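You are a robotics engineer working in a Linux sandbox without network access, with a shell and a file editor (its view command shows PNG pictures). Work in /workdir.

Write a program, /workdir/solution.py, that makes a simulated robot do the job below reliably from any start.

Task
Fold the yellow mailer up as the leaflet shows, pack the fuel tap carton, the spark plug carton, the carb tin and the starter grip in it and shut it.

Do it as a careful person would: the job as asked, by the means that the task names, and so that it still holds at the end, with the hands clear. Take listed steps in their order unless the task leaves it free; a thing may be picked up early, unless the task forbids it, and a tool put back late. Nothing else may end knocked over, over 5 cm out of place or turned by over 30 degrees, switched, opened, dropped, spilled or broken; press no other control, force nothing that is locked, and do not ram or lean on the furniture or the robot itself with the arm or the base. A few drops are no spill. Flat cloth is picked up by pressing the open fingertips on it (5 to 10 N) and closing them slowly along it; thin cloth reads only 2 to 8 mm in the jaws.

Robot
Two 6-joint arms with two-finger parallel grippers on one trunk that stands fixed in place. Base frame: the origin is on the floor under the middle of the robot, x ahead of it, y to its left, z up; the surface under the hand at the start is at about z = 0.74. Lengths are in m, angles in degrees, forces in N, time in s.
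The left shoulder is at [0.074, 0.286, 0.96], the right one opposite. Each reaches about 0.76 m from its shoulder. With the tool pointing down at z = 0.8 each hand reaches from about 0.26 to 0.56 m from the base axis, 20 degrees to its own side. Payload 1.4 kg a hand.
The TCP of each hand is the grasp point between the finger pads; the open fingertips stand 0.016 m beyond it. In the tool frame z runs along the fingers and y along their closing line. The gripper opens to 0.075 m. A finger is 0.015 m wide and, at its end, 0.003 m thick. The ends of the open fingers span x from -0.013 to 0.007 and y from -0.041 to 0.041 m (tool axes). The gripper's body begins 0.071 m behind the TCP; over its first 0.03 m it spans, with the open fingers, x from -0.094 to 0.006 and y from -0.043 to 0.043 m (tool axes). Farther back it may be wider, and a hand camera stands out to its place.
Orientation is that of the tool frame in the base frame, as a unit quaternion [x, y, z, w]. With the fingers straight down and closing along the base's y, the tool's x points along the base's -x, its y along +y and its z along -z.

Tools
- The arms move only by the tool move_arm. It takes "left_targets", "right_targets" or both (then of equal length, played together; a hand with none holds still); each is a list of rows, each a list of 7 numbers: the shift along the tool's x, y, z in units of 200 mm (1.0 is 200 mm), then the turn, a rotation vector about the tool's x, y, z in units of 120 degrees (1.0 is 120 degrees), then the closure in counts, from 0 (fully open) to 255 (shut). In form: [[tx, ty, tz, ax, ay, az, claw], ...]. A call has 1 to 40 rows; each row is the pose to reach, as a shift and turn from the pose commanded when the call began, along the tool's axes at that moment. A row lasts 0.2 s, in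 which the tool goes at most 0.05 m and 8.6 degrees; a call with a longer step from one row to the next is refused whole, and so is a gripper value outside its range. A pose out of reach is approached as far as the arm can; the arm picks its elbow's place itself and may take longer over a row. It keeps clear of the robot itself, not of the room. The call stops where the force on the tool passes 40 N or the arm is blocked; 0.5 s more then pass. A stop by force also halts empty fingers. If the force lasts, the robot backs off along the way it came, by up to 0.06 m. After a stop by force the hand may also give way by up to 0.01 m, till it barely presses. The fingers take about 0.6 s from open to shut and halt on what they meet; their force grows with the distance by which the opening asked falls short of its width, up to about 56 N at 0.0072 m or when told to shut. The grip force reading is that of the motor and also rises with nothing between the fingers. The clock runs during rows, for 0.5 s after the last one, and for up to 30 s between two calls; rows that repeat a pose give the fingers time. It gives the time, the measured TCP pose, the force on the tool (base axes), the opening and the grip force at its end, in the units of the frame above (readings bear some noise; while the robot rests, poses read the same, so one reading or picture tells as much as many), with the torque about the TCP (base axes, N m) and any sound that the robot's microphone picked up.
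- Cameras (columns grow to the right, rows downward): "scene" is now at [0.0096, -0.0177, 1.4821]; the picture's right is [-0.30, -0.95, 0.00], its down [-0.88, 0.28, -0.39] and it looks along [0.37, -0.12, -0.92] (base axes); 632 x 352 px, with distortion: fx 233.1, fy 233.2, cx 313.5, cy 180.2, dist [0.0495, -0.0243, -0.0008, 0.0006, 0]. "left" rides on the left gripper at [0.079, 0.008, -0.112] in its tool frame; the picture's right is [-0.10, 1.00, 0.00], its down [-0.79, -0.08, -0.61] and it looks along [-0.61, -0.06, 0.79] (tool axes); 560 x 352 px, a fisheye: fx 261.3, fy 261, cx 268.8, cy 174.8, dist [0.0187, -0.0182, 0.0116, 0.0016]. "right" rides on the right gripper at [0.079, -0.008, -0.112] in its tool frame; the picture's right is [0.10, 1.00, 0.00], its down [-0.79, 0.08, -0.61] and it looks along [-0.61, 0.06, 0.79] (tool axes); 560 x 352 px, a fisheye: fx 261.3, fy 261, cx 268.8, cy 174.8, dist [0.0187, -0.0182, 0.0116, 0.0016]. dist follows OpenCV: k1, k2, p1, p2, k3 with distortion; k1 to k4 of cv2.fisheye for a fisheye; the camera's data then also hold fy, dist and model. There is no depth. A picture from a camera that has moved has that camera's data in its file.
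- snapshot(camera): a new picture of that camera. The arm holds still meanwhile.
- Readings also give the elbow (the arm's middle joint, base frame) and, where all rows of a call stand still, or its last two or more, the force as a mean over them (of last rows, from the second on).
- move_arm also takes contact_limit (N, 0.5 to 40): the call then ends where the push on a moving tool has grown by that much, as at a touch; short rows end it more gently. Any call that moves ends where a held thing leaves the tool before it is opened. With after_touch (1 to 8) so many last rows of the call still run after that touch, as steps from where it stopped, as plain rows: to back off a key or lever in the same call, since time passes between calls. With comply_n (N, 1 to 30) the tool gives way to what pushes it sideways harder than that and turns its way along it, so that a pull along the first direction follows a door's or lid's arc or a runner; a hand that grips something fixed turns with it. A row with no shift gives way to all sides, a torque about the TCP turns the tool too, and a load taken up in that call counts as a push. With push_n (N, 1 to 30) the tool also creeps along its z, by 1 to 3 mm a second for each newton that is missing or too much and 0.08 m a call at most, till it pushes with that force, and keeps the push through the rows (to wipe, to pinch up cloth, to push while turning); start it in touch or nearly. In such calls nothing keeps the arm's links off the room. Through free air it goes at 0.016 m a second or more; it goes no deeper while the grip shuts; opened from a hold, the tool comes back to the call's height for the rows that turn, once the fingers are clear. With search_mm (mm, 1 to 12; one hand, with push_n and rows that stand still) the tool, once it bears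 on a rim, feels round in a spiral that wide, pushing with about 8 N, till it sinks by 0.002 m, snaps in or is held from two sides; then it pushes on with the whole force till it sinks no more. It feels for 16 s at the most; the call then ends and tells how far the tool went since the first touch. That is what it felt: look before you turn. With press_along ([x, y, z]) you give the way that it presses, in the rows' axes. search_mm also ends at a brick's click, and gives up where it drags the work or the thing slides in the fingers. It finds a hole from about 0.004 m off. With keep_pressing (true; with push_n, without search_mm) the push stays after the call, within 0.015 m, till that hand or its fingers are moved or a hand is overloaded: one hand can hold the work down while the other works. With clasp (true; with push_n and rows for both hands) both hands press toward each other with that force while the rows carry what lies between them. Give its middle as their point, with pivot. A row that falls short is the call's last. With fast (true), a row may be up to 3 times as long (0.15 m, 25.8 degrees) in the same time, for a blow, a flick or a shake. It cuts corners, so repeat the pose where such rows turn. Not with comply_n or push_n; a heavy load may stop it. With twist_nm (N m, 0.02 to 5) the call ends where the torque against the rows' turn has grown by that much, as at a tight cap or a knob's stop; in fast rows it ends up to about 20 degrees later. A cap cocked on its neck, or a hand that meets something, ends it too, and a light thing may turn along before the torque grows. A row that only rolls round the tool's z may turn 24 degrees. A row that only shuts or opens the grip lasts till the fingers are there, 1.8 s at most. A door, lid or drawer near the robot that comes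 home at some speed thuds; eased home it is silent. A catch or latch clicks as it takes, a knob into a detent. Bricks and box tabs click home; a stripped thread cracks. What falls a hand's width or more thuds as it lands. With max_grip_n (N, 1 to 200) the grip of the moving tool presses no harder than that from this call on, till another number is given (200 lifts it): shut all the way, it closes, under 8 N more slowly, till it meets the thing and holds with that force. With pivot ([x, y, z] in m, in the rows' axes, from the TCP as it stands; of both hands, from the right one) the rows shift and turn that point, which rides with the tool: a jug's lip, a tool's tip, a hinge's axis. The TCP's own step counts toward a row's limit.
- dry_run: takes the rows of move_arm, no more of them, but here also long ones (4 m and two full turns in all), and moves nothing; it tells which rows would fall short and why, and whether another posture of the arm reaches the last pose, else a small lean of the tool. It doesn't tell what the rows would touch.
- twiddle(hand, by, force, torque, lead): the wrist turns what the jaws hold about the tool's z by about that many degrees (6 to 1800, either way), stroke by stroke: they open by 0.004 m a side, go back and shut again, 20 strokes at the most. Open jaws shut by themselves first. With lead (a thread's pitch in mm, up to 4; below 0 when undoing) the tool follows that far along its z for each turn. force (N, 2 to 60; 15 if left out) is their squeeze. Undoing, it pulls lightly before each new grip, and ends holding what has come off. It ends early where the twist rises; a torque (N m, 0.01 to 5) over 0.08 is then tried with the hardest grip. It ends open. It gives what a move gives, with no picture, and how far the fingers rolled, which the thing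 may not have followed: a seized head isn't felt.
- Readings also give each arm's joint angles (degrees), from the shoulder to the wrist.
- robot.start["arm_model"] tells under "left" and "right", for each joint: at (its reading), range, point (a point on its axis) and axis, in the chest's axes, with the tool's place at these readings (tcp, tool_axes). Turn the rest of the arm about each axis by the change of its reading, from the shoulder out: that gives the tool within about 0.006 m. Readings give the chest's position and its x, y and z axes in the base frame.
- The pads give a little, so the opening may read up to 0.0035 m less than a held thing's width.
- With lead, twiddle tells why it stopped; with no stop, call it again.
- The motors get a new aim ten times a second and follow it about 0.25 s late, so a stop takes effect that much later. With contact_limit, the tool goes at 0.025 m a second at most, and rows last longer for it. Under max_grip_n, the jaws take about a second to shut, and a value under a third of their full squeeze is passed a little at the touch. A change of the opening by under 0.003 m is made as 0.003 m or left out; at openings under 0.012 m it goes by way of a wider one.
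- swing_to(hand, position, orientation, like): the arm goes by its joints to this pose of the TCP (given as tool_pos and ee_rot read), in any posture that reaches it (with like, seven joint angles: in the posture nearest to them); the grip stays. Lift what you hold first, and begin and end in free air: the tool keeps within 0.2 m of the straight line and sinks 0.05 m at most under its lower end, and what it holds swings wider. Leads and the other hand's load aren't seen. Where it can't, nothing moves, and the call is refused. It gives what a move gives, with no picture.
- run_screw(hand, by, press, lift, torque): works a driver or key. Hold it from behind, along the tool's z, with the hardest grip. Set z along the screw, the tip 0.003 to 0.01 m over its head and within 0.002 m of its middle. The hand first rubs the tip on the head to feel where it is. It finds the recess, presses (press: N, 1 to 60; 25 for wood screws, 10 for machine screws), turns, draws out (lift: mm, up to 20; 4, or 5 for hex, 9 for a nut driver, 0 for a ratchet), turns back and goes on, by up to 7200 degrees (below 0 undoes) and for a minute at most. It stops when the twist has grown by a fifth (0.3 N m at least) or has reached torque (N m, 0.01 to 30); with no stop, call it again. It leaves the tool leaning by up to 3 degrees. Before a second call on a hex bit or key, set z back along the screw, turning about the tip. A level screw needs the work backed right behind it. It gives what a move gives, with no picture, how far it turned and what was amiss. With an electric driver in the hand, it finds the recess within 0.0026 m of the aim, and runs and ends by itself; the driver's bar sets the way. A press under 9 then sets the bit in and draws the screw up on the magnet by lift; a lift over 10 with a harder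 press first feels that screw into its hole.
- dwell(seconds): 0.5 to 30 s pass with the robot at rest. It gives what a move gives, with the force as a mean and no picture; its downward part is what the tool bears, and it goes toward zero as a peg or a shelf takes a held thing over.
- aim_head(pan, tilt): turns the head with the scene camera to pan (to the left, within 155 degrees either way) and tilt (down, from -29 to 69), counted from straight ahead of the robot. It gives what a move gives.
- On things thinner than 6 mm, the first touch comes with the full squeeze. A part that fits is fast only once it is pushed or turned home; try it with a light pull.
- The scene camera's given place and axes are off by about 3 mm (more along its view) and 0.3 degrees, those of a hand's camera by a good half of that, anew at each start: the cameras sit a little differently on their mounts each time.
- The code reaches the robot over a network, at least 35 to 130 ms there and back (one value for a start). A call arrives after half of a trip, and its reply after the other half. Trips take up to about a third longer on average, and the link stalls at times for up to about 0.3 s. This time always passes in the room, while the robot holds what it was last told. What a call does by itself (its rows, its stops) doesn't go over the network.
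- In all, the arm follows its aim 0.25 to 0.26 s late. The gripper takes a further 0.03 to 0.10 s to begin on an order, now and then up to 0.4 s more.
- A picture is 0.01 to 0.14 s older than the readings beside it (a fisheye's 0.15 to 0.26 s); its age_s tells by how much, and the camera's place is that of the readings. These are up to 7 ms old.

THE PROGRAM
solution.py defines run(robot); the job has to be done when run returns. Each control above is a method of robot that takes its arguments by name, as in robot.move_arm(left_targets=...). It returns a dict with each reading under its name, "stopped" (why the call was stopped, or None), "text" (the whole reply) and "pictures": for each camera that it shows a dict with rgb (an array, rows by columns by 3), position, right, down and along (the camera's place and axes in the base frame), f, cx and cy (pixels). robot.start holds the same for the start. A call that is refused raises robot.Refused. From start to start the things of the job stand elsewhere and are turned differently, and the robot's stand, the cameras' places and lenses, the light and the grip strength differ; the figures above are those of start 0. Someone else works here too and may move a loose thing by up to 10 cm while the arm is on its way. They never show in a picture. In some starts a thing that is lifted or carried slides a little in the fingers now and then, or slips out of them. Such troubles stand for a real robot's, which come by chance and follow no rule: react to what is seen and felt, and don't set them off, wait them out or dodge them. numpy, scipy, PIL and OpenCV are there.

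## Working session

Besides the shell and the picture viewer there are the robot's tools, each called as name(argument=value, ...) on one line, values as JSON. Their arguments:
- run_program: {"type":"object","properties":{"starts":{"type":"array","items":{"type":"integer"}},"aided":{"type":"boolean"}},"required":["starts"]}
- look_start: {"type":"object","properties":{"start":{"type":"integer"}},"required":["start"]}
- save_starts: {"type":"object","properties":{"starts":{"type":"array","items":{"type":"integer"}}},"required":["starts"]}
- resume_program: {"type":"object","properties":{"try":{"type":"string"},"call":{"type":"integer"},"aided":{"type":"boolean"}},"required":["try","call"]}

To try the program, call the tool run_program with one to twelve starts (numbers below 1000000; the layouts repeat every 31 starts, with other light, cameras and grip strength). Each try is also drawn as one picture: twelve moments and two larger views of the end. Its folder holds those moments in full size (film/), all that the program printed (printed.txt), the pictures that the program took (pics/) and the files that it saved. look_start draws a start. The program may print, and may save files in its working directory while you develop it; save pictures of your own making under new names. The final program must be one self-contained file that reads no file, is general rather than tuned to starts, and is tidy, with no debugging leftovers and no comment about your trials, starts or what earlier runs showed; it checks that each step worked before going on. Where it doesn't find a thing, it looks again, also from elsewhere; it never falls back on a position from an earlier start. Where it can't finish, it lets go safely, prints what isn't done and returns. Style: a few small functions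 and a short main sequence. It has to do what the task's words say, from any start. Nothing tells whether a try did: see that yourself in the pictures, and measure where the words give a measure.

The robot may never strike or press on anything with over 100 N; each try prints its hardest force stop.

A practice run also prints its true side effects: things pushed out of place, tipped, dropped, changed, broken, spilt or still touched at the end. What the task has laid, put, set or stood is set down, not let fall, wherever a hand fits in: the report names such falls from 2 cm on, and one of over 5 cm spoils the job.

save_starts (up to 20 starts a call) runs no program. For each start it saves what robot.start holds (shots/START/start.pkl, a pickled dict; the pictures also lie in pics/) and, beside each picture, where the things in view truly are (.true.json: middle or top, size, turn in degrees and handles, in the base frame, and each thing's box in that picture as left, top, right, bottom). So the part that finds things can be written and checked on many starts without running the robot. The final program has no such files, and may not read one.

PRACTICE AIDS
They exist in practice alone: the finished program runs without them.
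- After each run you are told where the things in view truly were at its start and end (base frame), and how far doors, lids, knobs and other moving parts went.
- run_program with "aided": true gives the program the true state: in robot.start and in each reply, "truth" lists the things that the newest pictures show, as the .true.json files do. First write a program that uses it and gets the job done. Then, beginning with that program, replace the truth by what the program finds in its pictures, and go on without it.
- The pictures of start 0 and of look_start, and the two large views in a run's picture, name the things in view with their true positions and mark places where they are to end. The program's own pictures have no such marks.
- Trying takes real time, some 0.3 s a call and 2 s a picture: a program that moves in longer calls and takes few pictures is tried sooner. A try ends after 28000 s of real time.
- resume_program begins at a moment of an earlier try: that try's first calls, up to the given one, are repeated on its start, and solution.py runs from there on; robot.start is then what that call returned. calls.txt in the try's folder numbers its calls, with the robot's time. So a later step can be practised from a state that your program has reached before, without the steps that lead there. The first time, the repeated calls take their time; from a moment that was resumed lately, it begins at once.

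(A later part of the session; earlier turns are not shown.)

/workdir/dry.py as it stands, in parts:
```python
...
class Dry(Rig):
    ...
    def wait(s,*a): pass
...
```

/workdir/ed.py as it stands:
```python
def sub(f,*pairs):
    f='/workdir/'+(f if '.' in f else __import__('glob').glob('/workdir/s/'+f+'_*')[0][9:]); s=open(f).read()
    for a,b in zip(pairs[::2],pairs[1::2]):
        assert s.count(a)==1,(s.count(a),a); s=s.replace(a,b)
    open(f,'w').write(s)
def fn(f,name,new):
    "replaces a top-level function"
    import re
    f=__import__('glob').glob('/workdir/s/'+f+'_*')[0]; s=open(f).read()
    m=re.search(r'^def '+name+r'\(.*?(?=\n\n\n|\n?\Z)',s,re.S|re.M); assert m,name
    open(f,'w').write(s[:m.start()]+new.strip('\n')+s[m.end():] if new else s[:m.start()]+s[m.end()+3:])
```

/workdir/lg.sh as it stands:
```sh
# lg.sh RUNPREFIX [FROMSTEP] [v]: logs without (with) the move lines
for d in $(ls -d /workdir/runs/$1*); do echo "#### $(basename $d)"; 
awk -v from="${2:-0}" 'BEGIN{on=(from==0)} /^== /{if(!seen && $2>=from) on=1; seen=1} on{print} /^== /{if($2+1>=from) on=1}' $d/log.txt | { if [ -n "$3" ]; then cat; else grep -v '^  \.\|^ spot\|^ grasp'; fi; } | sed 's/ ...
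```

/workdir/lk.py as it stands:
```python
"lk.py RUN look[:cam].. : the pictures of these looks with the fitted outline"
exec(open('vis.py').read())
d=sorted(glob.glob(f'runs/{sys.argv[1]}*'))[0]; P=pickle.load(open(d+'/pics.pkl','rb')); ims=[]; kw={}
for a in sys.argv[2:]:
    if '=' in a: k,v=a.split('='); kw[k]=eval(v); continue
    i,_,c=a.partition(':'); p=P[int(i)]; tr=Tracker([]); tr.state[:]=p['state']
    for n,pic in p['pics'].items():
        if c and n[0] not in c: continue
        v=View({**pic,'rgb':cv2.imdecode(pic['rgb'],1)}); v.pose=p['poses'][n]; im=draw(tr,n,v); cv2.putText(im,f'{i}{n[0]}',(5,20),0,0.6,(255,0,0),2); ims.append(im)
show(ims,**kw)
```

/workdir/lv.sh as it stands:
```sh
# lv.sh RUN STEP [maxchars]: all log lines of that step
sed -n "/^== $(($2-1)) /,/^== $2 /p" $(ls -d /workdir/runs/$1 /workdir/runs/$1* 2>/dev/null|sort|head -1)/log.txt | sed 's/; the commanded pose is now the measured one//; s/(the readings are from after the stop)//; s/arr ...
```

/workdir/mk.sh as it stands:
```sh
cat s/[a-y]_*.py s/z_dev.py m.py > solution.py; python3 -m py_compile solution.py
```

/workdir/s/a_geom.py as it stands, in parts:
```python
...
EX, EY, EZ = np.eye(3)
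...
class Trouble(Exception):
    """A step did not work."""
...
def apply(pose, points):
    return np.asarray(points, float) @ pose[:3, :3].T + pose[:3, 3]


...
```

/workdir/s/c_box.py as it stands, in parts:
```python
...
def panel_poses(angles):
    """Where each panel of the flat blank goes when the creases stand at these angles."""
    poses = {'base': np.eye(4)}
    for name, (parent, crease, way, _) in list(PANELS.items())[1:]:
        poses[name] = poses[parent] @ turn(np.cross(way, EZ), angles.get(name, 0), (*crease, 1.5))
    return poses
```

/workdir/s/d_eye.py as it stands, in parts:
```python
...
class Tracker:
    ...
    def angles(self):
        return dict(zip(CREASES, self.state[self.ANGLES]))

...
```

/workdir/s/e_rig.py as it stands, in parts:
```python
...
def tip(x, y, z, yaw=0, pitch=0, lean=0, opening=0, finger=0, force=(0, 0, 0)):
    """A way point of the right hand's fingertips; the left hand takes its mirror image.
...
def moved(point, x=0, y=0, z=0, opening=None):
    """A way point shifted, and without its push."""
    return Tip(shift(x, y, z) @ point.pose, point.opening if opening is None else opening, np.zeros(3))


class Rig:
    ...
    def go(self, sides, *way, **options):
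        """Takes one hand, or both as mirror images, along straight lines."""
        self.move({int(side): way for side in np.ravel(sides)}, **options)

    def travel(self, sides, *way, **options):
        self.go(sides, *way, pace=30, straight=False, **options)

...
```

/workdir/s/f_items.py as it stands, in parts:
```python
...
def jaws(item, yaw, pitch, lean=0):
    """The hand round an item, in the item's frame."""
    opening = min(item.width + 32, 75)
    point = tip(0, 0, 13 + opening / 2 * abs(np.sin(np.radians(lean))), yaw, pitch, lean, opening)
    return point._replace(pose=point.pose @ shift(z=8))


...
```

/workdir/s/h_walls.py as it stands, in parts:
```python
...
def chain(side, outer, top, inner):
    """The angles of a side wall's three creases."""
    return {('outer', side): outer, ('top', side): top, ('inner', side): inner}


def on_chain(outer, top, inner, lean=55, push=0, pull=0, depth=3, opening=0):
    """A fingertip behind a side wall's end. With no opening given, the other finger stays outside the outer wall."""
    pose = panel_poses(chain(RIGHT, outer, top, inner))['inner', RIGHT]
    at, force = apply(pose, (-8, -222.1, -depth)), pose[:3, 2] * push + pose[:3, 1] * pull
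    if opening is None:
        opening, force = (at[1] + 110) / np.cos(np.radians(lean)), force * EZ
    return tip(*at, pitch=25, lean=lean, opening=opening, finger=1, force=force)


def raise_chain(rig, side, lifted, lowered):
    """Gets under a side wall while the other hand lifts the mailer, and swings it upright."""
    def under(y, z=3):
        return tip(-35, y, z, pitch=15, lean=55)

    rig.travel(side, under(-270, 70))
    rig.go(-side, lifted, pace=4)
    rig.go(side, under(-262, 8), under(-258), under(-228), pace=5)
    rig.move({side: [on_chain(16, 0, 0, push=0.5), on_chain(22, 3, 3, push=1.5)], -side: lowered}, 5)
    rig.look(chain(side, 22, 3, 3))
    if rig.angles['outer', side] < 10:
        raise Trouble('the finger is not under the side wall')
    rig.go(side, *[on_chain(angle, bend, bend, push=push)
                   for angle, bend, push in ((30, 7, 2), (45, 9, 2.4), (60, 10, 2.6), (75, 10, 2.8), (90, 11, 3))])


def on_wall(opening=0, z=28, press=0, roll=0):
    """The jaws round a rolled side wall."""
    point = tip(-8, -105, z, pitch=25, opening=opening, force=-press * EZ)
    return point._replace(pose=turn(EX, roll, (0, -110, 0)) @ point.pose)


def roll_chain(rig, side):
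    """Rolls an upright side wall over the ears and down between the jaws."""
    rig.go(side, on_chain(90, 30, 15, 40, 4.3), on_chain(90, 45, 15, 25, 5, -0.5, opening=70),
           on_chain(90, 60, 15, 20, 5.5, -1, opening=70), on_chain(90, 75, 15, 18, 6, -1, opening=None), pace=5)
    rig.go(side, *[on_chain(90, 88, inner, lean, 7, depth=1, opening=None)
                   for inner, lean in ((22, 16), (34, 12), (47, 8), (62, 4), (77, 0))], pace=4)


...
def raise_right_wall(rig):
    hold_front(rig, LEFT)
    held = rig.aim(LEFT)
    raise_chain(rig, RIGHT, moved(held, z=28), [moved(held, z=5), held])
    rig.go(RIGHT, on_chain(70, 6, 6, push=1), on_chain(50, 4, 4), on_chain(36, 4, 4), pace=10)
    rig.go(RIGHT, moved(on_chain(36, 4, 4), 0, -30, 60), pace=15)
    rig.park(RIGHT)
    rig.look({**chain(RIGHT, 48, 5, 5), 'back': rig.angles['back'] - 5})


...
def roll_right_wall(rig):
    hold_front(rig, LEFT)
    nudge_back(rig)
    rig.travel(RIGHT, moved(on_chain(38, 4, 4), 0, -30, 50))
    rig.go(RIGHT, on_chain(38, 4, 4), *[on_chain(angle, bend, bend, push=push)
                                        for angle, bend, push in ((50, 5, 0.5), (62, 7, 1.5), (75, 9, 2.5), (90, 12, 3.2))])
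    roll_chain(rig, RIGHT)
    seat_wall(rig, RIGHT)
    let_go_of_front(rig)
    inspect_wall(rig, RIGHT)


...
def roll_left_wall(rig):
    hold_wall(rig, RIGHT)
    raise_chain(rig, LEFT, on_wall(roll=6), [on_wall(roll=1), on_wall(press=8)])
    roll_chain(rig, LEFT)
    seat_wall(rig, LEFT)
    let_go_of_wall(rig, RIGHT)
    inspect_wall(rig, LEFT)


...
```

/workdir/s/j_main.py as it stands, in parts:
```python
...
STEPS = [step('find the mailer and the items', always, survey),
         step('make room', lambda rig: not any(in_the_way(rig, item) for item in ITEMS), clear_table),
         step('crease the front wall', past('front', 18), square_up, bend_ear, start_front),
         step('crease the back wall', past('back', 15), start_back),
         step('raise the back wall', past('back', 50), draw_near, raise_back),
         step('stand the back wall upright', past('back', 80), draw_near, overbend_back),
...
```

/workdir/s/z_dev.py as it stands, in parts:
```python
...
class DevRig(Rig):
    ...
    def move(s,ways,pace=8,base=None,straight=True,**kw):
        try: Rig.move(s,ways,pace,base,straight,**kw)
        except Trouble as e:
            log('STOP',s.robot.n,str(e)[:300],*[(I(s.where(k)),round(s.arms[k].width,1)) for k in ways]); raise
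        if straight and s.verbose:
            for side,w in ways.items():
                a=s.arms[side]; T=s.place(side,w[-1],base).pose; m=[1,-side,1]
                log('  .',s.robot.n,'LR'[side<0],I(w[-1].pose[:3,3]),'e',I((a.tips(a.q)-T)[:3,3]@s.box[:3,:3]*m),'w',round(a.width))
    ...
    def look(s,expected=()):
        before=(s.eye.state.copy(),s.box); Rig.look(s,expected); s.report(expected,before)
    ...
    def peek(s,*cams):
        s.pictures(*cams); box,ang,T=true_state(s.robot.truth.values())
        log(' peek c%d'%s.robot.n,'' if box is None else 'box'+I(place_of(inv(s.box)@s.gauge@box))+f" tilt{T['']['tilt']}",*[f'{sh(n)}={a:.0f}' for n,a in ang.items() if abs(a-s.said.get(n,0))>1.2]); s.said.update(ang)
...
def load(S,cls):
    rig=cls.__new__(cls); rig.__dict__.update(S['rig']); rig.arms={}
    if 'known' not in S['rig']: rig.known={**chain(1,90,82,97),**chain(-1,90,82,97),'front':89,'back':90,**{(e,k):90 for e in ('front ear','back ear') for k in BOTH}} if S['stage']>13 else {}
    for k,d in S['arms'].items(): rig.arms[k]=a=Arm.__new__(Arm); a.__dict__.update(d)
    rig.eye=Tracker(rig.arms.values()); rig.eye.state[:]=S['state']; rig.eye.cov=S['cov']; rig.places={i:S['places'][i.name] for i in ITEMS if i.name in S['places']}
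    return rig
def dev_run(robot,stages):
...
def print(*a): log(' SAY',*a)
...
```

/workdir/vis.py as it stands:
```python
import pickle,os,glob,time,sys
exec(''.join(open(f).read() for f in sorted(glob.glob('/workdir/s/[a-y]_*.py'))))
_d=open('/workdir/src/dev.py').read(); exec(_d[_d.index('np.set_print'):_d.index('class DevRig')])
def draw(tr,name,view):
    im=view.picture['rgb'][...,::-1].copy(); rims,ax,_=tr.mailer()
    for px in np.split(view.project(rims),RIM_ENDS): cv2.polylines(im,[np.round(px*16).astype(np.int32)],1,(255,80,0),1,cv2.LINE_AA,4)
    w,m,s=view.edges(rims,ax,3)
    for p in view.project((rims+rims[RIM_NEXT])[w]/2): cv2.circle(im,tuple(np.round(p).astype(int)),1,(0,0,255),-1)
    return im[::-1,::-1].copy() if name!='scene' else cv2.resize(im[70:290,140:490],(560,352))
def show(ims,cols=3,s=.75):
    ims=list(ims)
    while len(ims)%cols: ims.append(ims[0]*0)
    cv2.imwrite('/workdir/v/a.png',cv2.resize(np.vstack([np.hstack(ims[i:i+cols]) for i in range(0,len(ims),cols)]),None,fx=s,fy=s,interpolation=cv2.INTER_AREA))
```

```bash
cd /workdir; python3 - <<'E'
from ed import *
fn('h','on_chain','''
def on_chain(outer, top, inner, push=0, opening=0, lean=55, radius=37, depth=3):
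    """A fingertip behind a side wall's end. With no opening given, the other finger stays outside the outer wall."""
    pose = panel_poses(chain(RIGHT, outer, top, inner))['inner', RIGHT]
    at, force = apply(pose, (-8, -178.1 - radius, -depth)), pose[:3, 2] * push
    if opening is None:
        opening, force = (at[1] + 110) / np.cos(np.radians(lean)), force * EZ
    return tip(*at, pitch=25, lean=lean, opening=opening, finger=1, force=force)
''')
fn('h','raise_chain','''
def raise_chain(rig, side, lifted, lowered):
    """Gets under a flat side wall while the other hand lifts the mailer, and swings it half way up."""
    def under(y, z=3):
        return tip(-35, y, z, pitch=15, lean=55)

    rig.travel(side, under(-270, 70))
    rig.go(-side, lifted, pace=4)
    rig.go(side, under(-262, 8), under(-258), under(-224), pace=5)
    rig.move({side: [on_chain(16, 0, 0, 0.5), on_chain(22, 3, 3, 1.5)], -side: lowered}, 5)
    rig.look(chain(side, 22, 3, 3))
    if rig.angles['outer', side] < 10:
        raise Trouble('the finger is not under the side wall')
    rig.go(side, on_chain(30, 7, 7, 2), on_chain(45, 8, 8, 2.4))


def get_behind(rig, side):
    """Brings a fingertip behind a side wall that stands half way up."""
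    rig.travel(side, moved(on_chain(30, 4, 4), 0, -40, 40))
    rig.go(side, on_chain(30, 4, 4), on_chain(48, 5, 5, 0.5))
''')
fn('h','roll_chain','''
def roll_chain(rig, side):
    """Stands a side wall upright, then rolls it over the ears and down between the jaws."""
    rig.go(side, on_chain(62, 8, 8, 2, 70), on_chain(75, 10, 10, 2.7, 70), on_chain(90, 12, 12, 3.3, 70), on_chain(90, 30, 15, 4.5, 70, 47),
           on_chain(90, 45, 15, 5.3, 70, 39), on_chain(90, 60, 15, 6, 64, 30, 39), on_chain(90, 75, 15, 6, None, 20, 42), pace=5)
    rig.go(side, *[on_chain(90, 88, inner, 7, None, lean, 44, 1) for inner, lean in ((22, 16), (34, 12), (47, 8), (62, 4), (77, 0))], pace=4)
''')
sub('h','''    rig.go(RIGHT, on_chain(70, 6, 6, push=1), on_chain(50, 4, 4), on_chain(36, 4, 4), pace=10)
''','''    rig.go(RIGHT, on_chain(60, 10, 10, 2.7), on_chain(75, 10, 10, 3), on_chain(90, 11, 11, 3.2))
    rig.go(RIGHT, on_chain(70, 6, 6, 1), on_chain(50, 4, 4), on_chain(36, 4, 4), pace=10)
''','''    rig.travel(RIGHT, moved(on_chain(38, 4, 4), 0, -30, 50))
    rig.go(RIGHT, on_chain(38, 4, 4), *[on_chain(angle, bend, bend, push=push)
                                        for angle, bend, push in ((50, 5, 0.5), (62, 7, 1.5), (75, 9, 2.5), (90, 12, 3.2))])
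''','''    get_behind(rig, RIGHT)
''','''    raise_chain(rig, LEFT, on_wall(roll=6), [on_wall(roll=1), on_wall(press=8)])
''','''    if rig.angles['outer', LEFT] < 22:
        raise_chain(rig, LEFT, on_wall(roll=6), [on_wall(roll=1), on_wall(press=8)])
    else:
        get_behind(rig, LEFT)
''')
E
cat > m.py <<'E'
FROM='071_start0'
def roll_chain(rig, side):
    for p in (on_chain(62, 8, 8, 2, 70), on_chain(75, 10, 10, 2.7, 70), on_chain(90, 12, 12, 3.3, 70), on_chain(90, 30, 15, 4.5, 70, 47),
           on_chain(90, 45, 15, 5.3, 70, 39), on_chain(90, 60, 15, 6, 64, 30, 39), on_chain(90, 75, 15, 6, None, 20, 42)):
        rig.go(side,p,pace=5); rig.peek('scene','left','right')
    for inner, lean in ((22, 16), (34, 12), (47, 8), (62, 4), (77, 0)):
        rig.go(side, on_chain(90, 88, inner, 7, None, lean, 44, 1), pace=4); rig.peek('scene')
N=[0]
_seat=seat_wall
def seat_wall(rig,side):
    N[0]+=1
    if N[0]==1:
        rig.wait(10); raise Trouble('test')
    _seat(rig,side)
def run(robot): dev_run(robot,STEPS[:14])
E
sh mk.sh
```

```text
(no output)
```

resume_program(try="071_start0", call=345, aided=true)

```text
start 0: the program ran to its end; ended at 1057 s after 227 calls; force stops 0; side effects: kit mailer left side is still touched; kit mailer left roll is still touched; kit mailer left inner is still touched; picture: runs/075_start0/film.png
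truly, at the start (base frame, m): yellow mailer middle [0.275, -0.074, 0.741], turned -75.0 degrees; fuel tap carton middle [0.272, -0.419, 0.751], turned -132.0 degrees; yellow mailer inside top [0.279, -0.073, 0.743], turned -75.0 degrees; spark plug carton middle [0.213, 0.213, 0.751], turned -33.0 degrees; carb tin middle [0.365, -0.356, 0.749], turned -113.0 degrees; starter grip middle [0.441, 0.219, 0.749], turned 50.0 degrees; yellow mailer left outer wall middle [0.239, 0.062, 0.741], turned to 0.0 degrees (shut 90.0, open 0.0); yellow mailer right wall top middle [0.319, -0.243, 0.741], turned to 0.0 degrees (shut 90.0, open 0.0); yellow mailer right outer wall middle [0.31, -0.209, 0.741], turned to 0.0 degrees (shut 90.0, open 0.0); yellow mailer right inner wall middle [0.328, -0.276, 0.741], turned to 0.0 degrees (shut 90.0, open 0.0); yellow mailer left wall top middle [0.23, 0.095, 0.741], turned to 0.0 degrees (shut 90.0, open 0.0); yellow mailer left back ear middle [0.334, 0.081, 0.741], turned to 0.0 degrees (shut 90.0, open 0.0); yellow mailer left inner wall middle [0.222, 0.129, 0.741], turned to 0.0 degrees (shut 90.0, open 0.0); yellow mailer right front ear middle [0.215, -0.229, 0.741], turned to -0.0 degrees (shut 90.0, open 0.0); yellow mailer right back ear middle [0.403, -0.18, 0.741], turned to 0.0 degrees (shut 90.0, open 0.0); yellow mailer left front ear middle [0.147, 0.032, 0.741], turned to -0.0 degrees (shut 90.0, open 0.0)
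truly, at the end (base frame, m): yellow mailer middle [0.328, 0.253, 0.814], turned -132.0 degrees; fuel tap carton middle [0.272, -0.419, 0.751], turned -132.0 degrees; yellow mailer inside top [0.33, 0.249, 0.815], turned -132.0 degrees; spark plug carton middle [0.447, 0.452, 0.751], turned -50.0 degrees; carb tin middle [0.445, -0.456, 0.749], turned -114.0 degrees; starter grip middle [0.334, 0.452, 0.749], turned 0.0 degrees; yellow mailer left front ear middle [0.339, 0.323, 0.898], turned to 99.9 degrees (shut 90.0, open 0.0); yellow mailer left outer wall middle [0.389, 0.322, 0.913], turned to 35.0 degrees (shut 90.0, open 0.0); yellow mailer left inner wall middle [0.372, 0.309, 0.951], turned to 103.2 degrees (shut 90.0, open 0.0); yellow mailer left wall top middle [0.394, 0.33, 0.947], turned to -0.6 degrees (shut 90.0, open 0.0); yellow mailer left back ear middle [0.392, 0.272, 0.904], turned to 96.9 degrees (shut 90.0, open 0.0); yellow mailer front wall middle [0.266, 0.287, 0.834], turned to 89.9 degrees (shut 90.0, open 0.0); yellow mailer left lid wing middle [0.381, 0.215, 0.994], turned to 6.0 degrees (shut 90.0, open 0.0); yellow mailer back wall middle [0.359, 0.192, 0.842], turned to 89.9 degrees (shut 90.0, open 0.0); yellow mailer lid middle [0.321, 0.145, 0.917], turned to -9.7 degrees (shut 90.0, open 0.0); yellow mailer right inner wall middle [0.259, 0.181, 0.775], turned to 96.4 degrees (shut 90.0, open 0.0)
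truly, parts that move: yellow mailer left outer wall turns from 90 (shut) to 0 (open) degrees: 0 at the start, 0 to 90.6 on the way, 35 at the end; yellow mailer right wall top turns from 90 (shut) to 0 (open) degrees: 0 at the start, 0 to 83.5 on the way, 82.9 at the end; yellow mailer right outer wall turns from 90 (shut) to 0 (open) degrees: 0 at the start, 0 to 90.4 on the way, 89.6 at the end; yellow mailer right inner wall turns from 90 (shut) to 0 (open) degrees: 0 at the start, 0 to 100.1 on the way, 96.4 at the end; yellow mailer left wall top turns from 90 (shut) to 0 (open) degrees: 0 at the start, -12.5 to 98.7 on the way, -0.6 at the end; yellow mailer left back ear turns from 90 (shut) to 0 (open) degrees: 0 at the start, 0 to 117 on the way, 96.9 at the end; yellow mailer left inner wall turns from 90 (shut) to 0 (open) degrees: 0 at the start, 0 to 142.2 on the way, 103.2 at the end; yellow mailer right front ear turns from 90 (shut) to 0 (open) degrees: -0 at the start, -0 to 90 on the way, 89.7 at the end
```

```bash
cd /workdir; tr -s ' ' < runs/075_start0/log.txt | sed 's/^ \. //; s/ e \[/e[/' | tr '\n' '|' | cut -c1-7000
```

```text
resume dt 0.0|347 R [-8 -105 28]e[-1 1 0] w 9|349 R [-8 -108 28]e[1 1 1] w 9|350 L [-35 -224 3]e[-1 0 -1] w 0|351 L [-8 -208 41]e[-1 0 1] w 0|351 R [-8 -105 28]e[1 -6 0] w 9| look0 c354 [441 44 1] err[1 0 1] mis0.02 tuck=-1 LFe=92/100 LBe=103 Lo=19/18 Lt=8/10 Li=4/9|355 L [-8 -179 82]e[-2 4 3] w 0|356 L [-8 -172 70]e[0 3 5] w 70| peek c360 box[-1 0 -1] tilt0 Li=5 Lt=6 Lo=68 LBe=96|361 L [-8 -146 78]e[-4 4 0] w 70| peek c365 box[-1 0 -1] tilt0 Lo=83|366 L [-8 -116 78]e[-4 1 -1] w 70| peek c370 box[-1 0 -1] tilt0 Lt=14 Li=12 Lo=91|371 L [-8 -106 74]e[-4 1 -4] w 70| peek c375 box[-1 0 -1] tilt0 Lt=36|376 L [-8 -101 70]e[-4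 0 -5] w 70| peek c380 box[-1 0 -1] tilt0 Lt=52|381 L [-8 -93 66]e[-6 -4 -10] w 63| peek c385 box[-1 0 -1] tilt0 Lt=74 Li=11|386 L [-8 -85 62]e[-8 -9 -10] w 54| peek c390 box[-1 0 -1] tilt0 Lt=91 Li=10|391 L [-8 -85 45]e[-10 -4 -8] w 54| peek c393 box[-1 0 -1] tilt0 Li=19 LFe=99 Lt=98 LBe=95|394 L [-8 -86 39]e[-10 -3 -8] w 48| peek c396 box[-1 0 -1] tilt0 LFe=96 Li=30 LBe=93|397 L [-8 -89 32]e[-10 -3 -6] w 42| peek c399 box[-1 0 -1] tilt0 LFe=94 Li=40|400 L [-8 -94 27]e[-10 -2 -4] w 33| peek c402 box[-1 0 -1] tilt0 LFe=93 Li=52|403 L [-8 -99 23]e[-9 -1 -1] w 24| peek c405 box[-1 0 -1] tilt0 LFe=92 Li=62| SAY test| TEXT 407 stopped in row 7 (left hand): the held thing left the tool; the commanded pose is now the measured one|swing 408 0.8 |swing 409 0.8 |411 L [-31 -99 103]e[-1 -3 -4] w 24|412 R [-35 -99 108]e[-2 -1 -3] w 34| look1 c417 [437 52 3] err[1 -1 0] mis0.19 LBe=103/90 Lo=23/52 Lt=8/58 Li=4/52|419 R [-8 -105 28]e[0 1 0] w 9|421 L [-8 -178 83]e[-1 1 0] w 0|422 L [-8 -172 70]e[-3 6 5] w 70| peek c426 box[-1 3 0] tilt0|427 L [-8 -146 78]e[-6 7 2] w 70| peek c431 box[-1 3 0] tilt0|432 L [-8 -116 78]e[-6 3 -2] w 70| peek c436 box[-1 3 0] tilt0 Lo=71|437 L [-8 -106 74]e[-9 1 -9] w 70| peek c441 box[-1 3 0] tilt0|442 L [-8 -101 70]e[-14 -3 -16] w 70| peek c446 box[-1 3 0] tilt0 Lo=64|447 L [-8 -93 66]e[-17 -7 -17] w 64| peek c451 box[-1 3 0] tilt0 Li=56 Lt=60 Lo=68 LBe=102|452 L [-8 -85 62]e[-17 -12 -13] w 55| peek c456 box[-1 3 0] tilt0 Li=79 Lt=38 Lo=78 LBe=115 back=91|457 L [-8 -85 45]e[-16 -11 3] w 54| peek c459 box[-1 2 0] tilt0 Li=81 Lt=36 Lo=80 LBe=117|460 L [-8 -86 39]e[-15 -6 8] w 52| peek c462 box[0 1 0] tilt0 Li=107 Lt=10 Lo=84|463 L [-8 -89 32]e[-8 3 14] w 49| peek c465 box[5 -6 -2] tilt0 Li=126 Lt=-10 Lo=86 LBe=113|466 L [-8 -94 27]e[-4 11 19] w 48| peek c468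 box[9 -9 -2] tilt0 Li=131 Lt=-12 LBe=108|469 L [-8 -99 23]e[-2 16 22] w 47| peek c471 box[8 -10 -3] tilt0 Lt=-11 LBe=104|472 L [-8 -106 22]e[1 12 20] w 22|473 L [-8 -105 22]e[4 6 11] w 10|474 L [-8 -105 16]e[-1 4 -5] w 8|475 L [-8 -105 16]e[-1 4 -5] w 18|476 L [-8 -106 22]e[-2 6 2] w 10|477 L [-8 -105 22]e[-1 3 0] w 9|479 L [-8 -105 16]e[-1 3 0] w 9|480 L [-8 -105 16]e[-1 4 0] w 18|481 L [-8 -106 22]e[-1 6 2] w 9|482 L [-8 -105 22]e[-1 3 -1] w 9|484 L [-8 -105 16]e[-1 2 3] w 9|485 L [-8 -105 16]e[0 4 3] w 18|486 L [-8 -105 100]e[-2 -1 -2] w 30|487 R [-8 -105 100]e[0 -1 -4] w 30| look2 c492 [442 48 2] err[1 0 0] mis0.05 front=83/89 back=92/90 LBe=103/89 Lo=49/51 Lt=9/21 Li=100/81| CHECK FAILED|494 R [-8 -105 28]e[-1 0 1] w 9|496 L [-8 -178 83]e[0 0 1] w 0|497 L [-8 -172 70]e[-2 6 5] w 70| peek c501 box[0 1 0] tilt0|502 L [-8 -146 78]e[-5 7 1] w 70| peek c506 box[0 1 0] tilt0|507 L [-8 -116 78]e[-6 4 -3] w 70| peek c511 box[0 1 0] tilt0 Lo=70|512 L [-8 -106 74]e[-9 1 -10] w 70| peek c516 box[0 1 0] tilt0|517 L [-8 -101 70]e[-14 -1 -15] w 70| peek c521 box[-1 1 0] tilt0 Lo=65|522 L [-8 -93 66]e[-16 -10 -21] w 62| peek c526 box[-1 1 0] tilt0 Li=96 Lt=20 Lo=60|527 L [-8 -85 62]e[-16 -14 -16] w 59| peek c531 box[-1 1 0] tilt1 Li=116 LFe=120 Lo=68 Lt=1 LBe=97|532 L [-8 -85 45]e[-16 -13 -4] w 60| peek c534 box[-1 0 0] tilt0 LFe=132 Lo=70|535 L [-8 -86 39]e[-15 -8 2] w 60| peek c537 box[0 0 0] tilt0 LFe=134 Lo=74|538 L [-8 -89 32]e[-13 -2 7] w 60| peek c540 box[1 -1 -1] tilt0 Lo=77|541 L [-8 -94 27]e[-12 3 11] w 61| peek c543 box[1 -1 -1] tilt0 Li=113 Lt=0|544 L [-8 -99 23]e[-8 8 13] w 61| peek c546 box[3 -2 -2] tilt0 Li=110 Lt=2|547 L [-8 -106 22]e[-4 16 13] w 62|548 L [-8 -105 22]e[-1 13 11] w 62|549 L [-8 -105 16]e[-9 3 -9] w 60|550 L [-8 -105 16]e[-9 3 -9] w 60|551 L [-8 -106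 22]e[-7 6 -2] w 59|552 L [-8 -105 22]e[-8 2 -6] w 59|554 L [-8 -105 16]e[-13 2 -8] w 59|555 L [-8 -105 16]e[-13 2 -8] w 59|556 L [-8 -106 22]e[-12 4 -2] w 59|557 L [-8 -105 22]e[-12 1 -7] w 59|559 L [-8 -105 16]e[-15 1 -8] w 59|560 L [-8 -105 16]e[-15 1 -8] w 59|561 L [-8 -105 100]e[-16 -6 -20] w 59|562 R [-8 -105 100]e[-2 0 -3] w 30| look3 c567 [339 212 47] err[34 -27 89] tilt40 mis0.20 front=92/90 back=118/90 LFe=93/100 Lo=93/35 Lt=35/-1 Li=95/103 Ri=97/96| look4 c571 [342 221 48] err[30 -18 90] tilt40 mis0.22 LFe=90/100 LBe=90/97 Lo=90/35 Lt=82/-1 Li=97/103|== 13 roll the left wall in c572 t1057|
```

```bash
cd /workdir; grep -ho 'look[0-9]* .*mis0\.[0-9]*' runs/071_*/log.txt | grep -o 'mis0\.[0-9]*' | sort | uniq -c | tr -s ' \n' ' '; echo; sh lg.sh 071_start7 | cut -c1-1500; sh lv.sh 071_start7 1 2500; sh lv.sh 071_start14 22 5000
```

```text
 96 mis0.01 21 mis0.02 63 mis0.03 40 mis0.04 11 mis0.05 4 mis0.06 11 mis0.07 4 mis0.08 3 mis0.09 3 mis0.10 2 mis0.12 1 mis0.34 
#### 071_start7
gauge [ 2.6 1.6 -0.3] | look0 c54 [262 -85 1] |edge 171 work [418 60 0] | == 0 c55 t46
 near 103 [438 4 93] | near 104 [456 3 93] | TEXT 105 ed as far as the arm can: row 2 (row 2: the arm would meet the robot's body; short by 0.011 m and 0.0 degrees) | near 106 [447 3 93] | near 110 [440 4 93] | near 111 [456 3 93] | near 113 [448 3 93] | near 117 [441 4 93] | near 118 [456 3 93] | near 120 [448 3 93] | near 124 [440 4 93] | near 125 [456 3 93] | near 127 [447 3 93] | SAY the starter grip could not be picked up | near 128 [409 7 93] | look1 c136 [261 -86 1] | near 139 [393 4 219] | near 140 [395 3 219] | TEXT 141 ed as far as the arm can: row 1 (row 1: the arm would meet the robot's body; short by 0.008 m and 0.0 degrees) | near 142 [394 3 219] | near 146 [393 4 219] | near 147 [395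 3 219] | near 149 [395 3 219] | near 153 [394 4 219] | near 154 [395 3 219] | near 156 [394 3 219] | near 160 [394 4 219] | near 161 [396 3 219] | near 163 [396 3 219] | SAY the starter grip could not be picked up | near 164 [381 7 219] | look2 c172 [262 -85 1] | near 175 [395 4 219] | TEXT 176 ed as far as the arm can: row 3 (row 3: the arm would meet the robot's body; short by 0.006 m and 0.0 degrees) | near 176 [395 3 219] | TEXT 177 ed as far as the arm can: row 1 (row 1: the arm would meet the robot's body; short by 0.007 m and 0.0 degrees) | near 178 [395 3 219] | near 182 [393 4 219] | near 183 [395 3 219] | near 185 [395 3 219] | near 189 [393 4 219] | near 190 [395 3 219] | near 192 [395 3 219] | near 196 [394 4 219] | near 197 [396 3 219] | near 199 [396 3 219] | SAY the 
 grasp (-1, (0, 0, 0))| spot 58 fuel 0.86 [260 -383 3] err[-3 0 2]| grasp (-1, (0, 0, 0))|60 R [0 0 5]e[2 0 2] w 74|62 R [0 0 5]e[2 0 0] w 42|63 R [0 0 40]e[-1 1 -2] w 42|65 R [0 0 19]e[2 -1 1] w 42|66 R [0 0 5]e[1 -1 3] w 42|67 R [0 0 5]e[-1 0 2] w 54|68 R [0 0 100]e[0 1 -3] w 54| spot 70 fuel 0.86 [334 -453 177] err[-4 -1 -1]| spot 73 carb 0.88 [396 -379 0] err[-2 -3 52]|75 R [2 0 5]e[0 -1 2] w 75|77 R [2 0 5]e[-1 0 1] w 47|78 R [2 0 40]e[-2 -1 -2] w 47|80 R [2 0 19]e[0 0 3] w 47|81 R [2 0 5]e[1 -1 4] w 47|82 R [2 0 5]e[1 0 4] w 59|83 R [2 0 100]e[-1 1 -3] w 59| spot 85 carb 0.87 [454 -454 0] err[-3 -5 52]| spot 88 spark 0.82 [408 242 93] err[-2 2 1]|90 L [-2 0 5]e[-1 0 2] w 56|92 L [-2 0 5]e[-1 0 1] w 24|93 L [-2 0 40]e[-3 -1 -3] w 24|95 L [-2 0 19]e[0 0 -1] w 24|96 L [-2 0 5]e[1 0 4] w 24|97 L [-2 0 5]e[1 -1 2] w 35|98 L [-2 0 100]e[-2 0 -2] w 35| spot 100 spark 0.81 [337 455 180] err[0 0 0]| grasp (1, (180, -15, 0))| spot 103 start 0.86 [224 224 111] err[-1 -4 0]| grasp (1, (180, -15, 0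))| near 103 [438 4 93]| near 104 [456 3 93]| TEXT 105 ed as far as the arm can: row 2 (row 2: the arm would meet the robot's body; short by 0.011 m and 0.0 degrees)|105 L [2 0 5]e[2 2 42] w 69| near 106 [447 3 93]|107 L [-35 -312 65]e[1 -2 41] w 69| grasp (1, (180, -15, 0))| spot 110 start 0.84 [224 225 111] err[-1 -4 0]| grasp (1, (180, -15, 0))| near 110 [440 4 93]| near 111 [456 3 93]|112 L [2 0 5]e[2 0 42] w 69| near 113 [448 3 93]|114 L [-35 -312 65]e[1 -2 41] w 69| grasp (1, (180, -15, 0))| spot 117 start 0.87 [224 225 111] err[-1 -4 0]| grasp (1, (180, -15, 0))| near 117 [441 4 93]| near 118 [456 3 93]|119 L [2 0 5]e[2 -1 42] w 69| near 120 [448 3 93]|121 L [-35 -312 65]e[0 -2 40] w 69| grasp (1, (180, -15, 0))| spot 124 start 0.86 [224 224 111] err[-1 -4 0]| grasp (1, (180, -15, 0))| near 124 [440 4 93]| near 125 [456 3 93]|126 L [2 0 5]e[1 0 43] w 69| near 127 [447 3 93]|128 L [-35 -312 65]e[0 -1 41] w 69| SAY the starter grip could not be picked up| near 128 [409 7 93]|129 L [-30 -298 148]e[1 -2 40] w 69|130 R [172 -371 181]e[0 -1 -3] w 59|swing 132 0.8 | look1 c136 [261 -86 1] err[0 0 0] mis0.01| grasp (1, (180, -15, 0))| spot 139 start 0.86 [224 224 111] err[-1 -4 0]| grasp (1, (180, -15, 0))| near 139 [393 4 219]| near 140 [395 3 219]| TEXT 141 ed as far as the arm can: row 1 (row 1: the arm would meet the robot's body; short by 0.008 m and 0.0 degrees)|141 L [2 0 5]e[1 1 49] w 72| near 142 [394 3 219]|143 L [-35 -312 65]e[0 0 48] w 72| grasp (1, (180, -15

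574 R [92 38 234]e[2 1 4] w 68| TEXT 575 stopped in row 33 (right hand): the held thing left the tool|swing 576 0.8 |swing 577 0.7 |578 R [-26 38 140]e[28 5 25] w 66|580 L [74 -40 1]e[1 -3 -3] w 0|581 R [-31 38 88]e[13 1 22] w 47|582 R [-57 38 75]e[39 8 33] w 71|583 L [84 -170 70]e[-1 1 -1] w 0|584 R [-58 38 64]e[43 6 36] w 71| TEXT 586 stopped in row 15 (right hand): the held thing left the tool|swing 587 0.8 |swing 588 0.7 |590 R [-58 38 136]e[3 -2 -4] w 70| TEXT 592 stopped in row 8 (right hand): the held thing left the tool|swing 593 1.3 |swing 594 0.7 | look38 c599 [390 -22 -8] err[16 85 -6] mis0.34 lid=80/0 tuck=94/2 Lt=82/90 Lw=92/87| CHECK FAILED|601 R [-56 38 82]e[46 25 55] w 70|602 R [-58 38 64]e[48 22 60] w 69|604 R [-58 38 136]e[3 -1 -3] w 70| look39 c610 [371 79 -5] err[0 3 -1] mis0.04 lid=30/31 tuck=94/18 Lt=82/89 Li=97/90| CHECK FAILED| near 610 [4 167 267]| near 611 [-3 163 359]|612 R [11 38 184]e[2 -7 19] w 68| near 612 [-13 152 335]| TEXT 613 ached as far as the arm can: row 7 (row 7: the arm would meet the other arm; short by 0.004 m and 2.0 degrees)|613 R [-26 38 140]e[1 0 30] w 68| near 613 [-16 152 335]|615 L [74 -40 1]e[2 -3 -3] w 0|616 R [-31 38 88]e[-5 1 19] w 39|617 R [-57 38 75]e[38 1 29] w 70|618 L [84 -170 70]e[2 1 1] w 0|619 R [-58 38 64]e[39 14 37] w 70|621 R [-58 38 136]e[16 -4 13] w 70|swing 623 0.9 | look40 c628 [373 79 -6] err[0 -1 0] mis0.03 lid=55/55 tuck=94/20 Lt=82/89 Li=97/90 Rw=92/98| CHECK FAILED|TROUBLE shut the lid|
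```

```bash
cd /workdir; sh lg.sh 071_start14 13 | cut -c1-700; sh lv.sh 071_start14 18;  python3 - <<'E'
import glob,json
for d in sorted(glob.glob('shots/*'),key=lambda s:int(s.split('/')[1])):
    n=int(d.split('/')[1])
    if n>30: continue
    T={}
    for f in glob.glob(d+'/pics/*.true.json'):
        j=json.load(open(f)); j=j if isinstance(j,list) else j.get('things',j)
        for t in j: T[t['name']]=t
    print(n,*[f"{k[:5]}({1000*T[k]['centre'][0]:.0f},{1000*T[k]['centre'][1]:.0f},{T[k]['yaw']:.0f})" for k in ('yellow mailer','fuel tap carton','carb tin','starter grip','spark plug carton') if k in T])
E
```

```text
#### 071_start14
 look24 c378 [451 2 -1] err[1 -3 -1] LBe=97 Lo=18/16 Lt=10/8 Li=0/8 |STOP 382 the arm stopped: stopped in row 17 (left hand): the force on the tool passed its limit at 40 N ('[-11 -116 62]', 55.2) | SAY the arm stopped: stopped in row 17 (left hand): the force on the tool passed its limit at 40 N | look25 c389 [452 3 -1] LBe=97/92 Lo=38/46 Lt=20/17 Li=9/1 | look26 c398 [452 -1 -1] LBe=98/92 Lo=46/46 Lt=12/17 Li=8/1 |STOP 403 the arm stopped: stopped in row 6 (left hand): the force on the tool passed its limit at 40 N ('[-6 -84 83]', 53.5) | SAY the arm stopped: stopped in row 6 (left hand): the force on the tool passed its limit at 40 N | look27 c410 [452 -2 -1] LBe=99/92 Lo=50/50 Lt=13/18 L
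 look31 c450 [415 -1 0] | == 14 c467 t1002
 == 15 c484 t1031
 == 16 c501 t1059
 == 17 c518 t1088
 look32 c528 [414 -5 0] lid=-6/-9 tuck=48/56 Rw=-6/1 | == 18 c529 t1123
 look33 c539 [417 -5 1] tuck=51/56 Lw=56/53 Rw=57/53 | == 19 c540 t1154
 look34 c545 [418 -4 1] mis0.09 tuck=53 Lw=59/53 | look35 c555 [417 -4 1] lid=-6 tuck=55/56 Lw=88/80 | == 20 c556 t1192
 look36 c561 [418 -7 1] Lw=94/80 | look37 c571 [417 -7 1] lid=-5 Lw=89/80 Rw=112/92 | == 21 c572 t1230
 TEXT 575 stopped in row 33 (right hand): the held thing left the tool | TEXT 586 stopped in row 15 (right hand): the held thing left the tool | TEXT 592 stopped in row 8 (right hand): the held thing left the tool | look38 c599 [390 -22 -8] err[16 85 -6] mis0.34 lid=80/0 tuck=94/2 Lt=82/90 Lw=92/87 | CHECK FAILED | look39 c610 [371 79 -5] err[0 3 -1] lid=30/31 tuck=94/18 Lt=82/89 Li=97/90 | CHECK FAILED | near 610 [4 167 267] | near 611 [-3 163 359] | near 612 [-13 152 335] | TEXT 613 ached as far as the arm can: row 7 (row 7: the arm would meet the other arm; short by 0.004 m and 2.0 degrees) | near 613 [-16 152 335] | look40 c628 [373 79 -6] lid=55/55 tuck=94/20 Lt=82/89 Li=97/90 Rw=92/98 
520 L [99 -66 222]e[-2 -1 -1] w 2|520 R [99 -66 222]e[0 0 0] w 2|521 L [74 -66 195]e[-1 0 -3] w 2|521 R [74 -66 195]e[-3 -1 -4] w 2|523 L [66 -115 221]e[-1 1 -4] w 41|523 R [66 -115 221]e[-1 1 -4] w 40| look32 c528 [414 -5 0] err[0 -2 0] mis0.06 lid=-6/-9 tuck=48/56 Rw=-6/1|

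0 yello(275,-74,-75) fuel (272,-419,-132) carb (365,-356,-113) start(441,219,50) spark(213,213,-33)
1 yello(438,-121,-61) fuel (428,-420,70) carb (675,-349,90) start(436,194,-48) spark(565,249,67)
2 yello(373,-84,-84) fuel (281,-361,70) carb (510,-311,-6) start(500,134,-55) spark(504,267,80)
3 yello(414,27,-107) fuel (448,-223,-123) carb (449,-455,-157) start(363,335,174) spark(263,239,169)
4 yello(318,-91,-76) fuel (435,-378,57) carb (197,-365,14) start(457,168,105) spark(305,307,161)
5 yello(297,94,-101) fuel (252,-302,158) carb (369,-168,-179) start(533,257,24) spark(359,439,-131)
6 yello(302,88,-102) fuel (401,-245,51) carb (255,-327,27) start(477,293,156) spark(385,414,101)
7 yello(259,-87,-89) fuel (256,-384,-179) carb (391,-380,128) start(223,223,-69) spark(405,243,92)
8 yello(305,-52,-54) fuel (263,-380,35) carb (464,-354,-40) start(234,219,151) spark(424,266,-131)
9 yello(309,54,-111) fuel (511,-297,41) carb (298,-351,-40) start(421,362,-117) spark(562,195,87)
10 yello(432,56,-97) fuel (480,-390,64) carb (570,-251,-8) start(578,271,-131) spark(290,252,82)
11 yello(345,24,-77) fuel (437,-342,-16) carb (587,-229,9) start(351,366,-139) spark(505,365,-81)
12 yello(368,-16,-101) fuel (549,-293,-96) carb (489,-415,-90) start(643,193,-117) spark(325,311,-103)
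13 yello(281,28,-96) fuel (289,-314,-173) carb (453,-195,143) start(424,349,-23) spark(277,352,123)
14 yello(463,-17,-2) fuel (383,-252,-1) carb (475,-263,67) start(427,416,110) spark(207,263,37)
15 yello(390,-7,-73) fuel (405,-303,-86) carb (601,-168,131) start(295,336,158) spark(525,305,-111)
16 yello(382,-143,-74) fuel (272,-470,-111) carb (392,-434,-80) start(432,110,92) spark(360,240,-40)
17 yello(398,-45,-33) fuel (286,-479,13) carb (336,-315,36) start(243,322,179) spark(240,228,-35)
18 yello(379,102,-97) fuel (335,-251,32) carb (546,-262,-96) start(655,290,64) spark(579,363,-179)
19 yello(472,34,-174) fuel (406,-299,-30) carb (280,-299,-102) start(283,229,-112) spark(381,291,-65)
20 yello(411,-61,-89) fuel (423,-414,-45) carb (548,-286,-132) start(581,199,118) spark(306,289,96)
21 yello(403,-139,-80) fuel (324,-492,114) carb (407,-448,-174) start(604,124,77) spark(497,282,-159)
22 yello(320,-84,-96) fuel (437,-338,-12) carb (548,-358,140) start(580,151,-123) spark(326,247,-114)
23 yello(356,-13,-94) fuel (324,-366,76) carb (591,-381,-37) start(579,271,-95) spark(386,325,-69)
24 yello(288,-54,-78) fuel (296,-425,-106) carb (379,-378,-65) start(528,183,-21) spark(269,253,-153)
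25 yello(376,31,-78) fuel (230,-135,-94) carb (359,-288,-43) start(462,272,-67) spark(241,339,129)
26 yello(282,-9,-121) fuel (287,-351,138) carb (423,-327,149) start(558,160,-40) spark(340,292,-135)
27 yello(357,75,-101) fuel (309,-282,6) carb (457,-177,-3) start(579,314,-97) spark(429,371,-117)
28 yello(357,23,-74) fuel (482,-290,97) carb (569,-125,68) start(477,318,29) spark(380,327,72)
29 yello(351,-126,-68) fuel (493,-440,-98) carb (381,-433,-147) start(443,277,32) spark(627,141,-74)
30 yello(287,43,-88) fuel (488,-163,13) carb (425,-287,-100) start(520,256,153) spark(279,381,-49)
```

```bash
cd /workdir; for r in 071_start14 071_start6; do sh lv.sh $r 19; sh lv.sh $r 20; sh lv.sh $r 21; done; sh lv.sh 071_start6 22; ls runs/071_start14 runs/071_start14/film; grep -c . runs/071_start14/calls.txt; python3 lk.py 071_start14 34 35 37 s=0.7
```

```text
531 L [70 -122 140]e[0 1 2] w 2|531 R [70 -122 140]e[-1 1 2] w 2|532 L [53 -96 143]e[0 -2 1] w 2|532 R [53 -96 143]e[0 -1 2] w 2|534 L [15 -149 164]e[1 1 0] w 30|534 R [15 -149 164]e[1 0 0] w 30| look33 c539 [417 -5 1] err[0 -1 0] mis0.06 tuck=51/56 Lw=56/53 Rw=57/53|

542 R [-25 -105 36]e[-2 0 -1] w 9| look34 c545 [418 -4 1] err[1 0 0] mis0.09 tuck=53 Lw=59/53|547 L [82 -67 137]e[-1 0 3] w 19|549 L [63 -151 140]e[-1 1 -4] w 72|550 R [-65 -105 106]e[-1 0 -2] w 30| look35 c555 [417 -4 1] err[0 -1 1] mis0.07 lid=-6 tuck=55/56 Lw=88/80|

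558 L [-25 -105 36]e[-2 1 -1] w 9| look36 c561 [418 -7 1] err[1 0 0] mis0.07 Lw=94/80|563 R [80 -67 137]e[0 -2 2] w 17|565 R [60 -151 139]e[-1 1 -3] w 72|566 L [-65 -105 106]e[-1 -1 -2] w 30| look37 c571 [417 -7 1] err[0 -1 -1] mis0.07 lid=-5 Lw=89/80 Rw=112/92|

508 L [68 -122 141]e[1 0 0] w 2|508 R [68 -122 141]e[0 2 2] w 2|509 L [50 -96 142]e[0 -2 0] w 3|509 R [50 -96 142]e[1 0 2] w 2|511 L [12 -149 162]e[1 2 0] w 30|511 R [12 -149 162]e[1 1 0] w 30| look30 c516 [418 -3 1] err[1 0 1] mis0.07 tuck=47/55 Lw=55/52 Rw=57/54|

519 R [-25 -105 36]e[-3 0 -2] w 9| look31 c522 [419 -2 2] err[2 1 1] mis0.12 tuck=50 Lw=58/52|524 L [80 -67 137]e[-2 -1 2] w 27|526 L [61 -151 139]e[-1 1 -3] w 72|527 R [-65 -105 106]e[0 0 -2] w 30| look32 c532 [419 -4 1] err[1 -1 0] mis0.12 lid=-3 tuck=52/55 Lw=117/98|

535 L [-25 -105 36]e[-2 2 -1] w 9| look33 c538 [420 -8 1] err[2 -1 0] mis0.10 lid=-3/-9 Lw=117/97|540 R [77 -67 137]e[1 -2 1] w 17|542 R [58 -151 139]e[-1 1 -4] w 72|543 L [-65 -105 106]e[-1 0 -2] w 30| look34 c548 [420 -7 1] err[1 0 0] mis0.09 lid=-3 Lw=117/97 Rw=117/97|

551 R [88 38 235]e[2 1 5] w 68|552 R [-26 38 140]e[4 1 6] w 65|554 L [74 -40 1]e[1 -2 -3] w 0|555 R [-31 38 88]e[-6 0 -3] w 39|556 R [-57 38 75]e[2 -5 -8] w 70|557 L [84 -170 70]e[-1 2 0] w 0|558 R [-58 38 64]e[-2 -8 -6] w 70|560 R [-58 38 136]e[1 -2 -4] w 70| look35 c566 [420 -7 1] err[1 -1 1] mis0.02 lid=88/91 tuck=94 Lw=92/97 Rw=92/97|

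runs/071_start14:
calls.txt
film
film.png
log.txt
pics
pics.pkl
printed.txt
solution.py
st.pkl

runs/071_start14/film:
00_0s.png
01_70s.png
02_173s.png
03_376s.png
04_542s.png
05_680s.png
06_866s.png
07_953s.png
08_1121s.png
09_1202s.png
10_1368s.png
11_1445s.png
629
```

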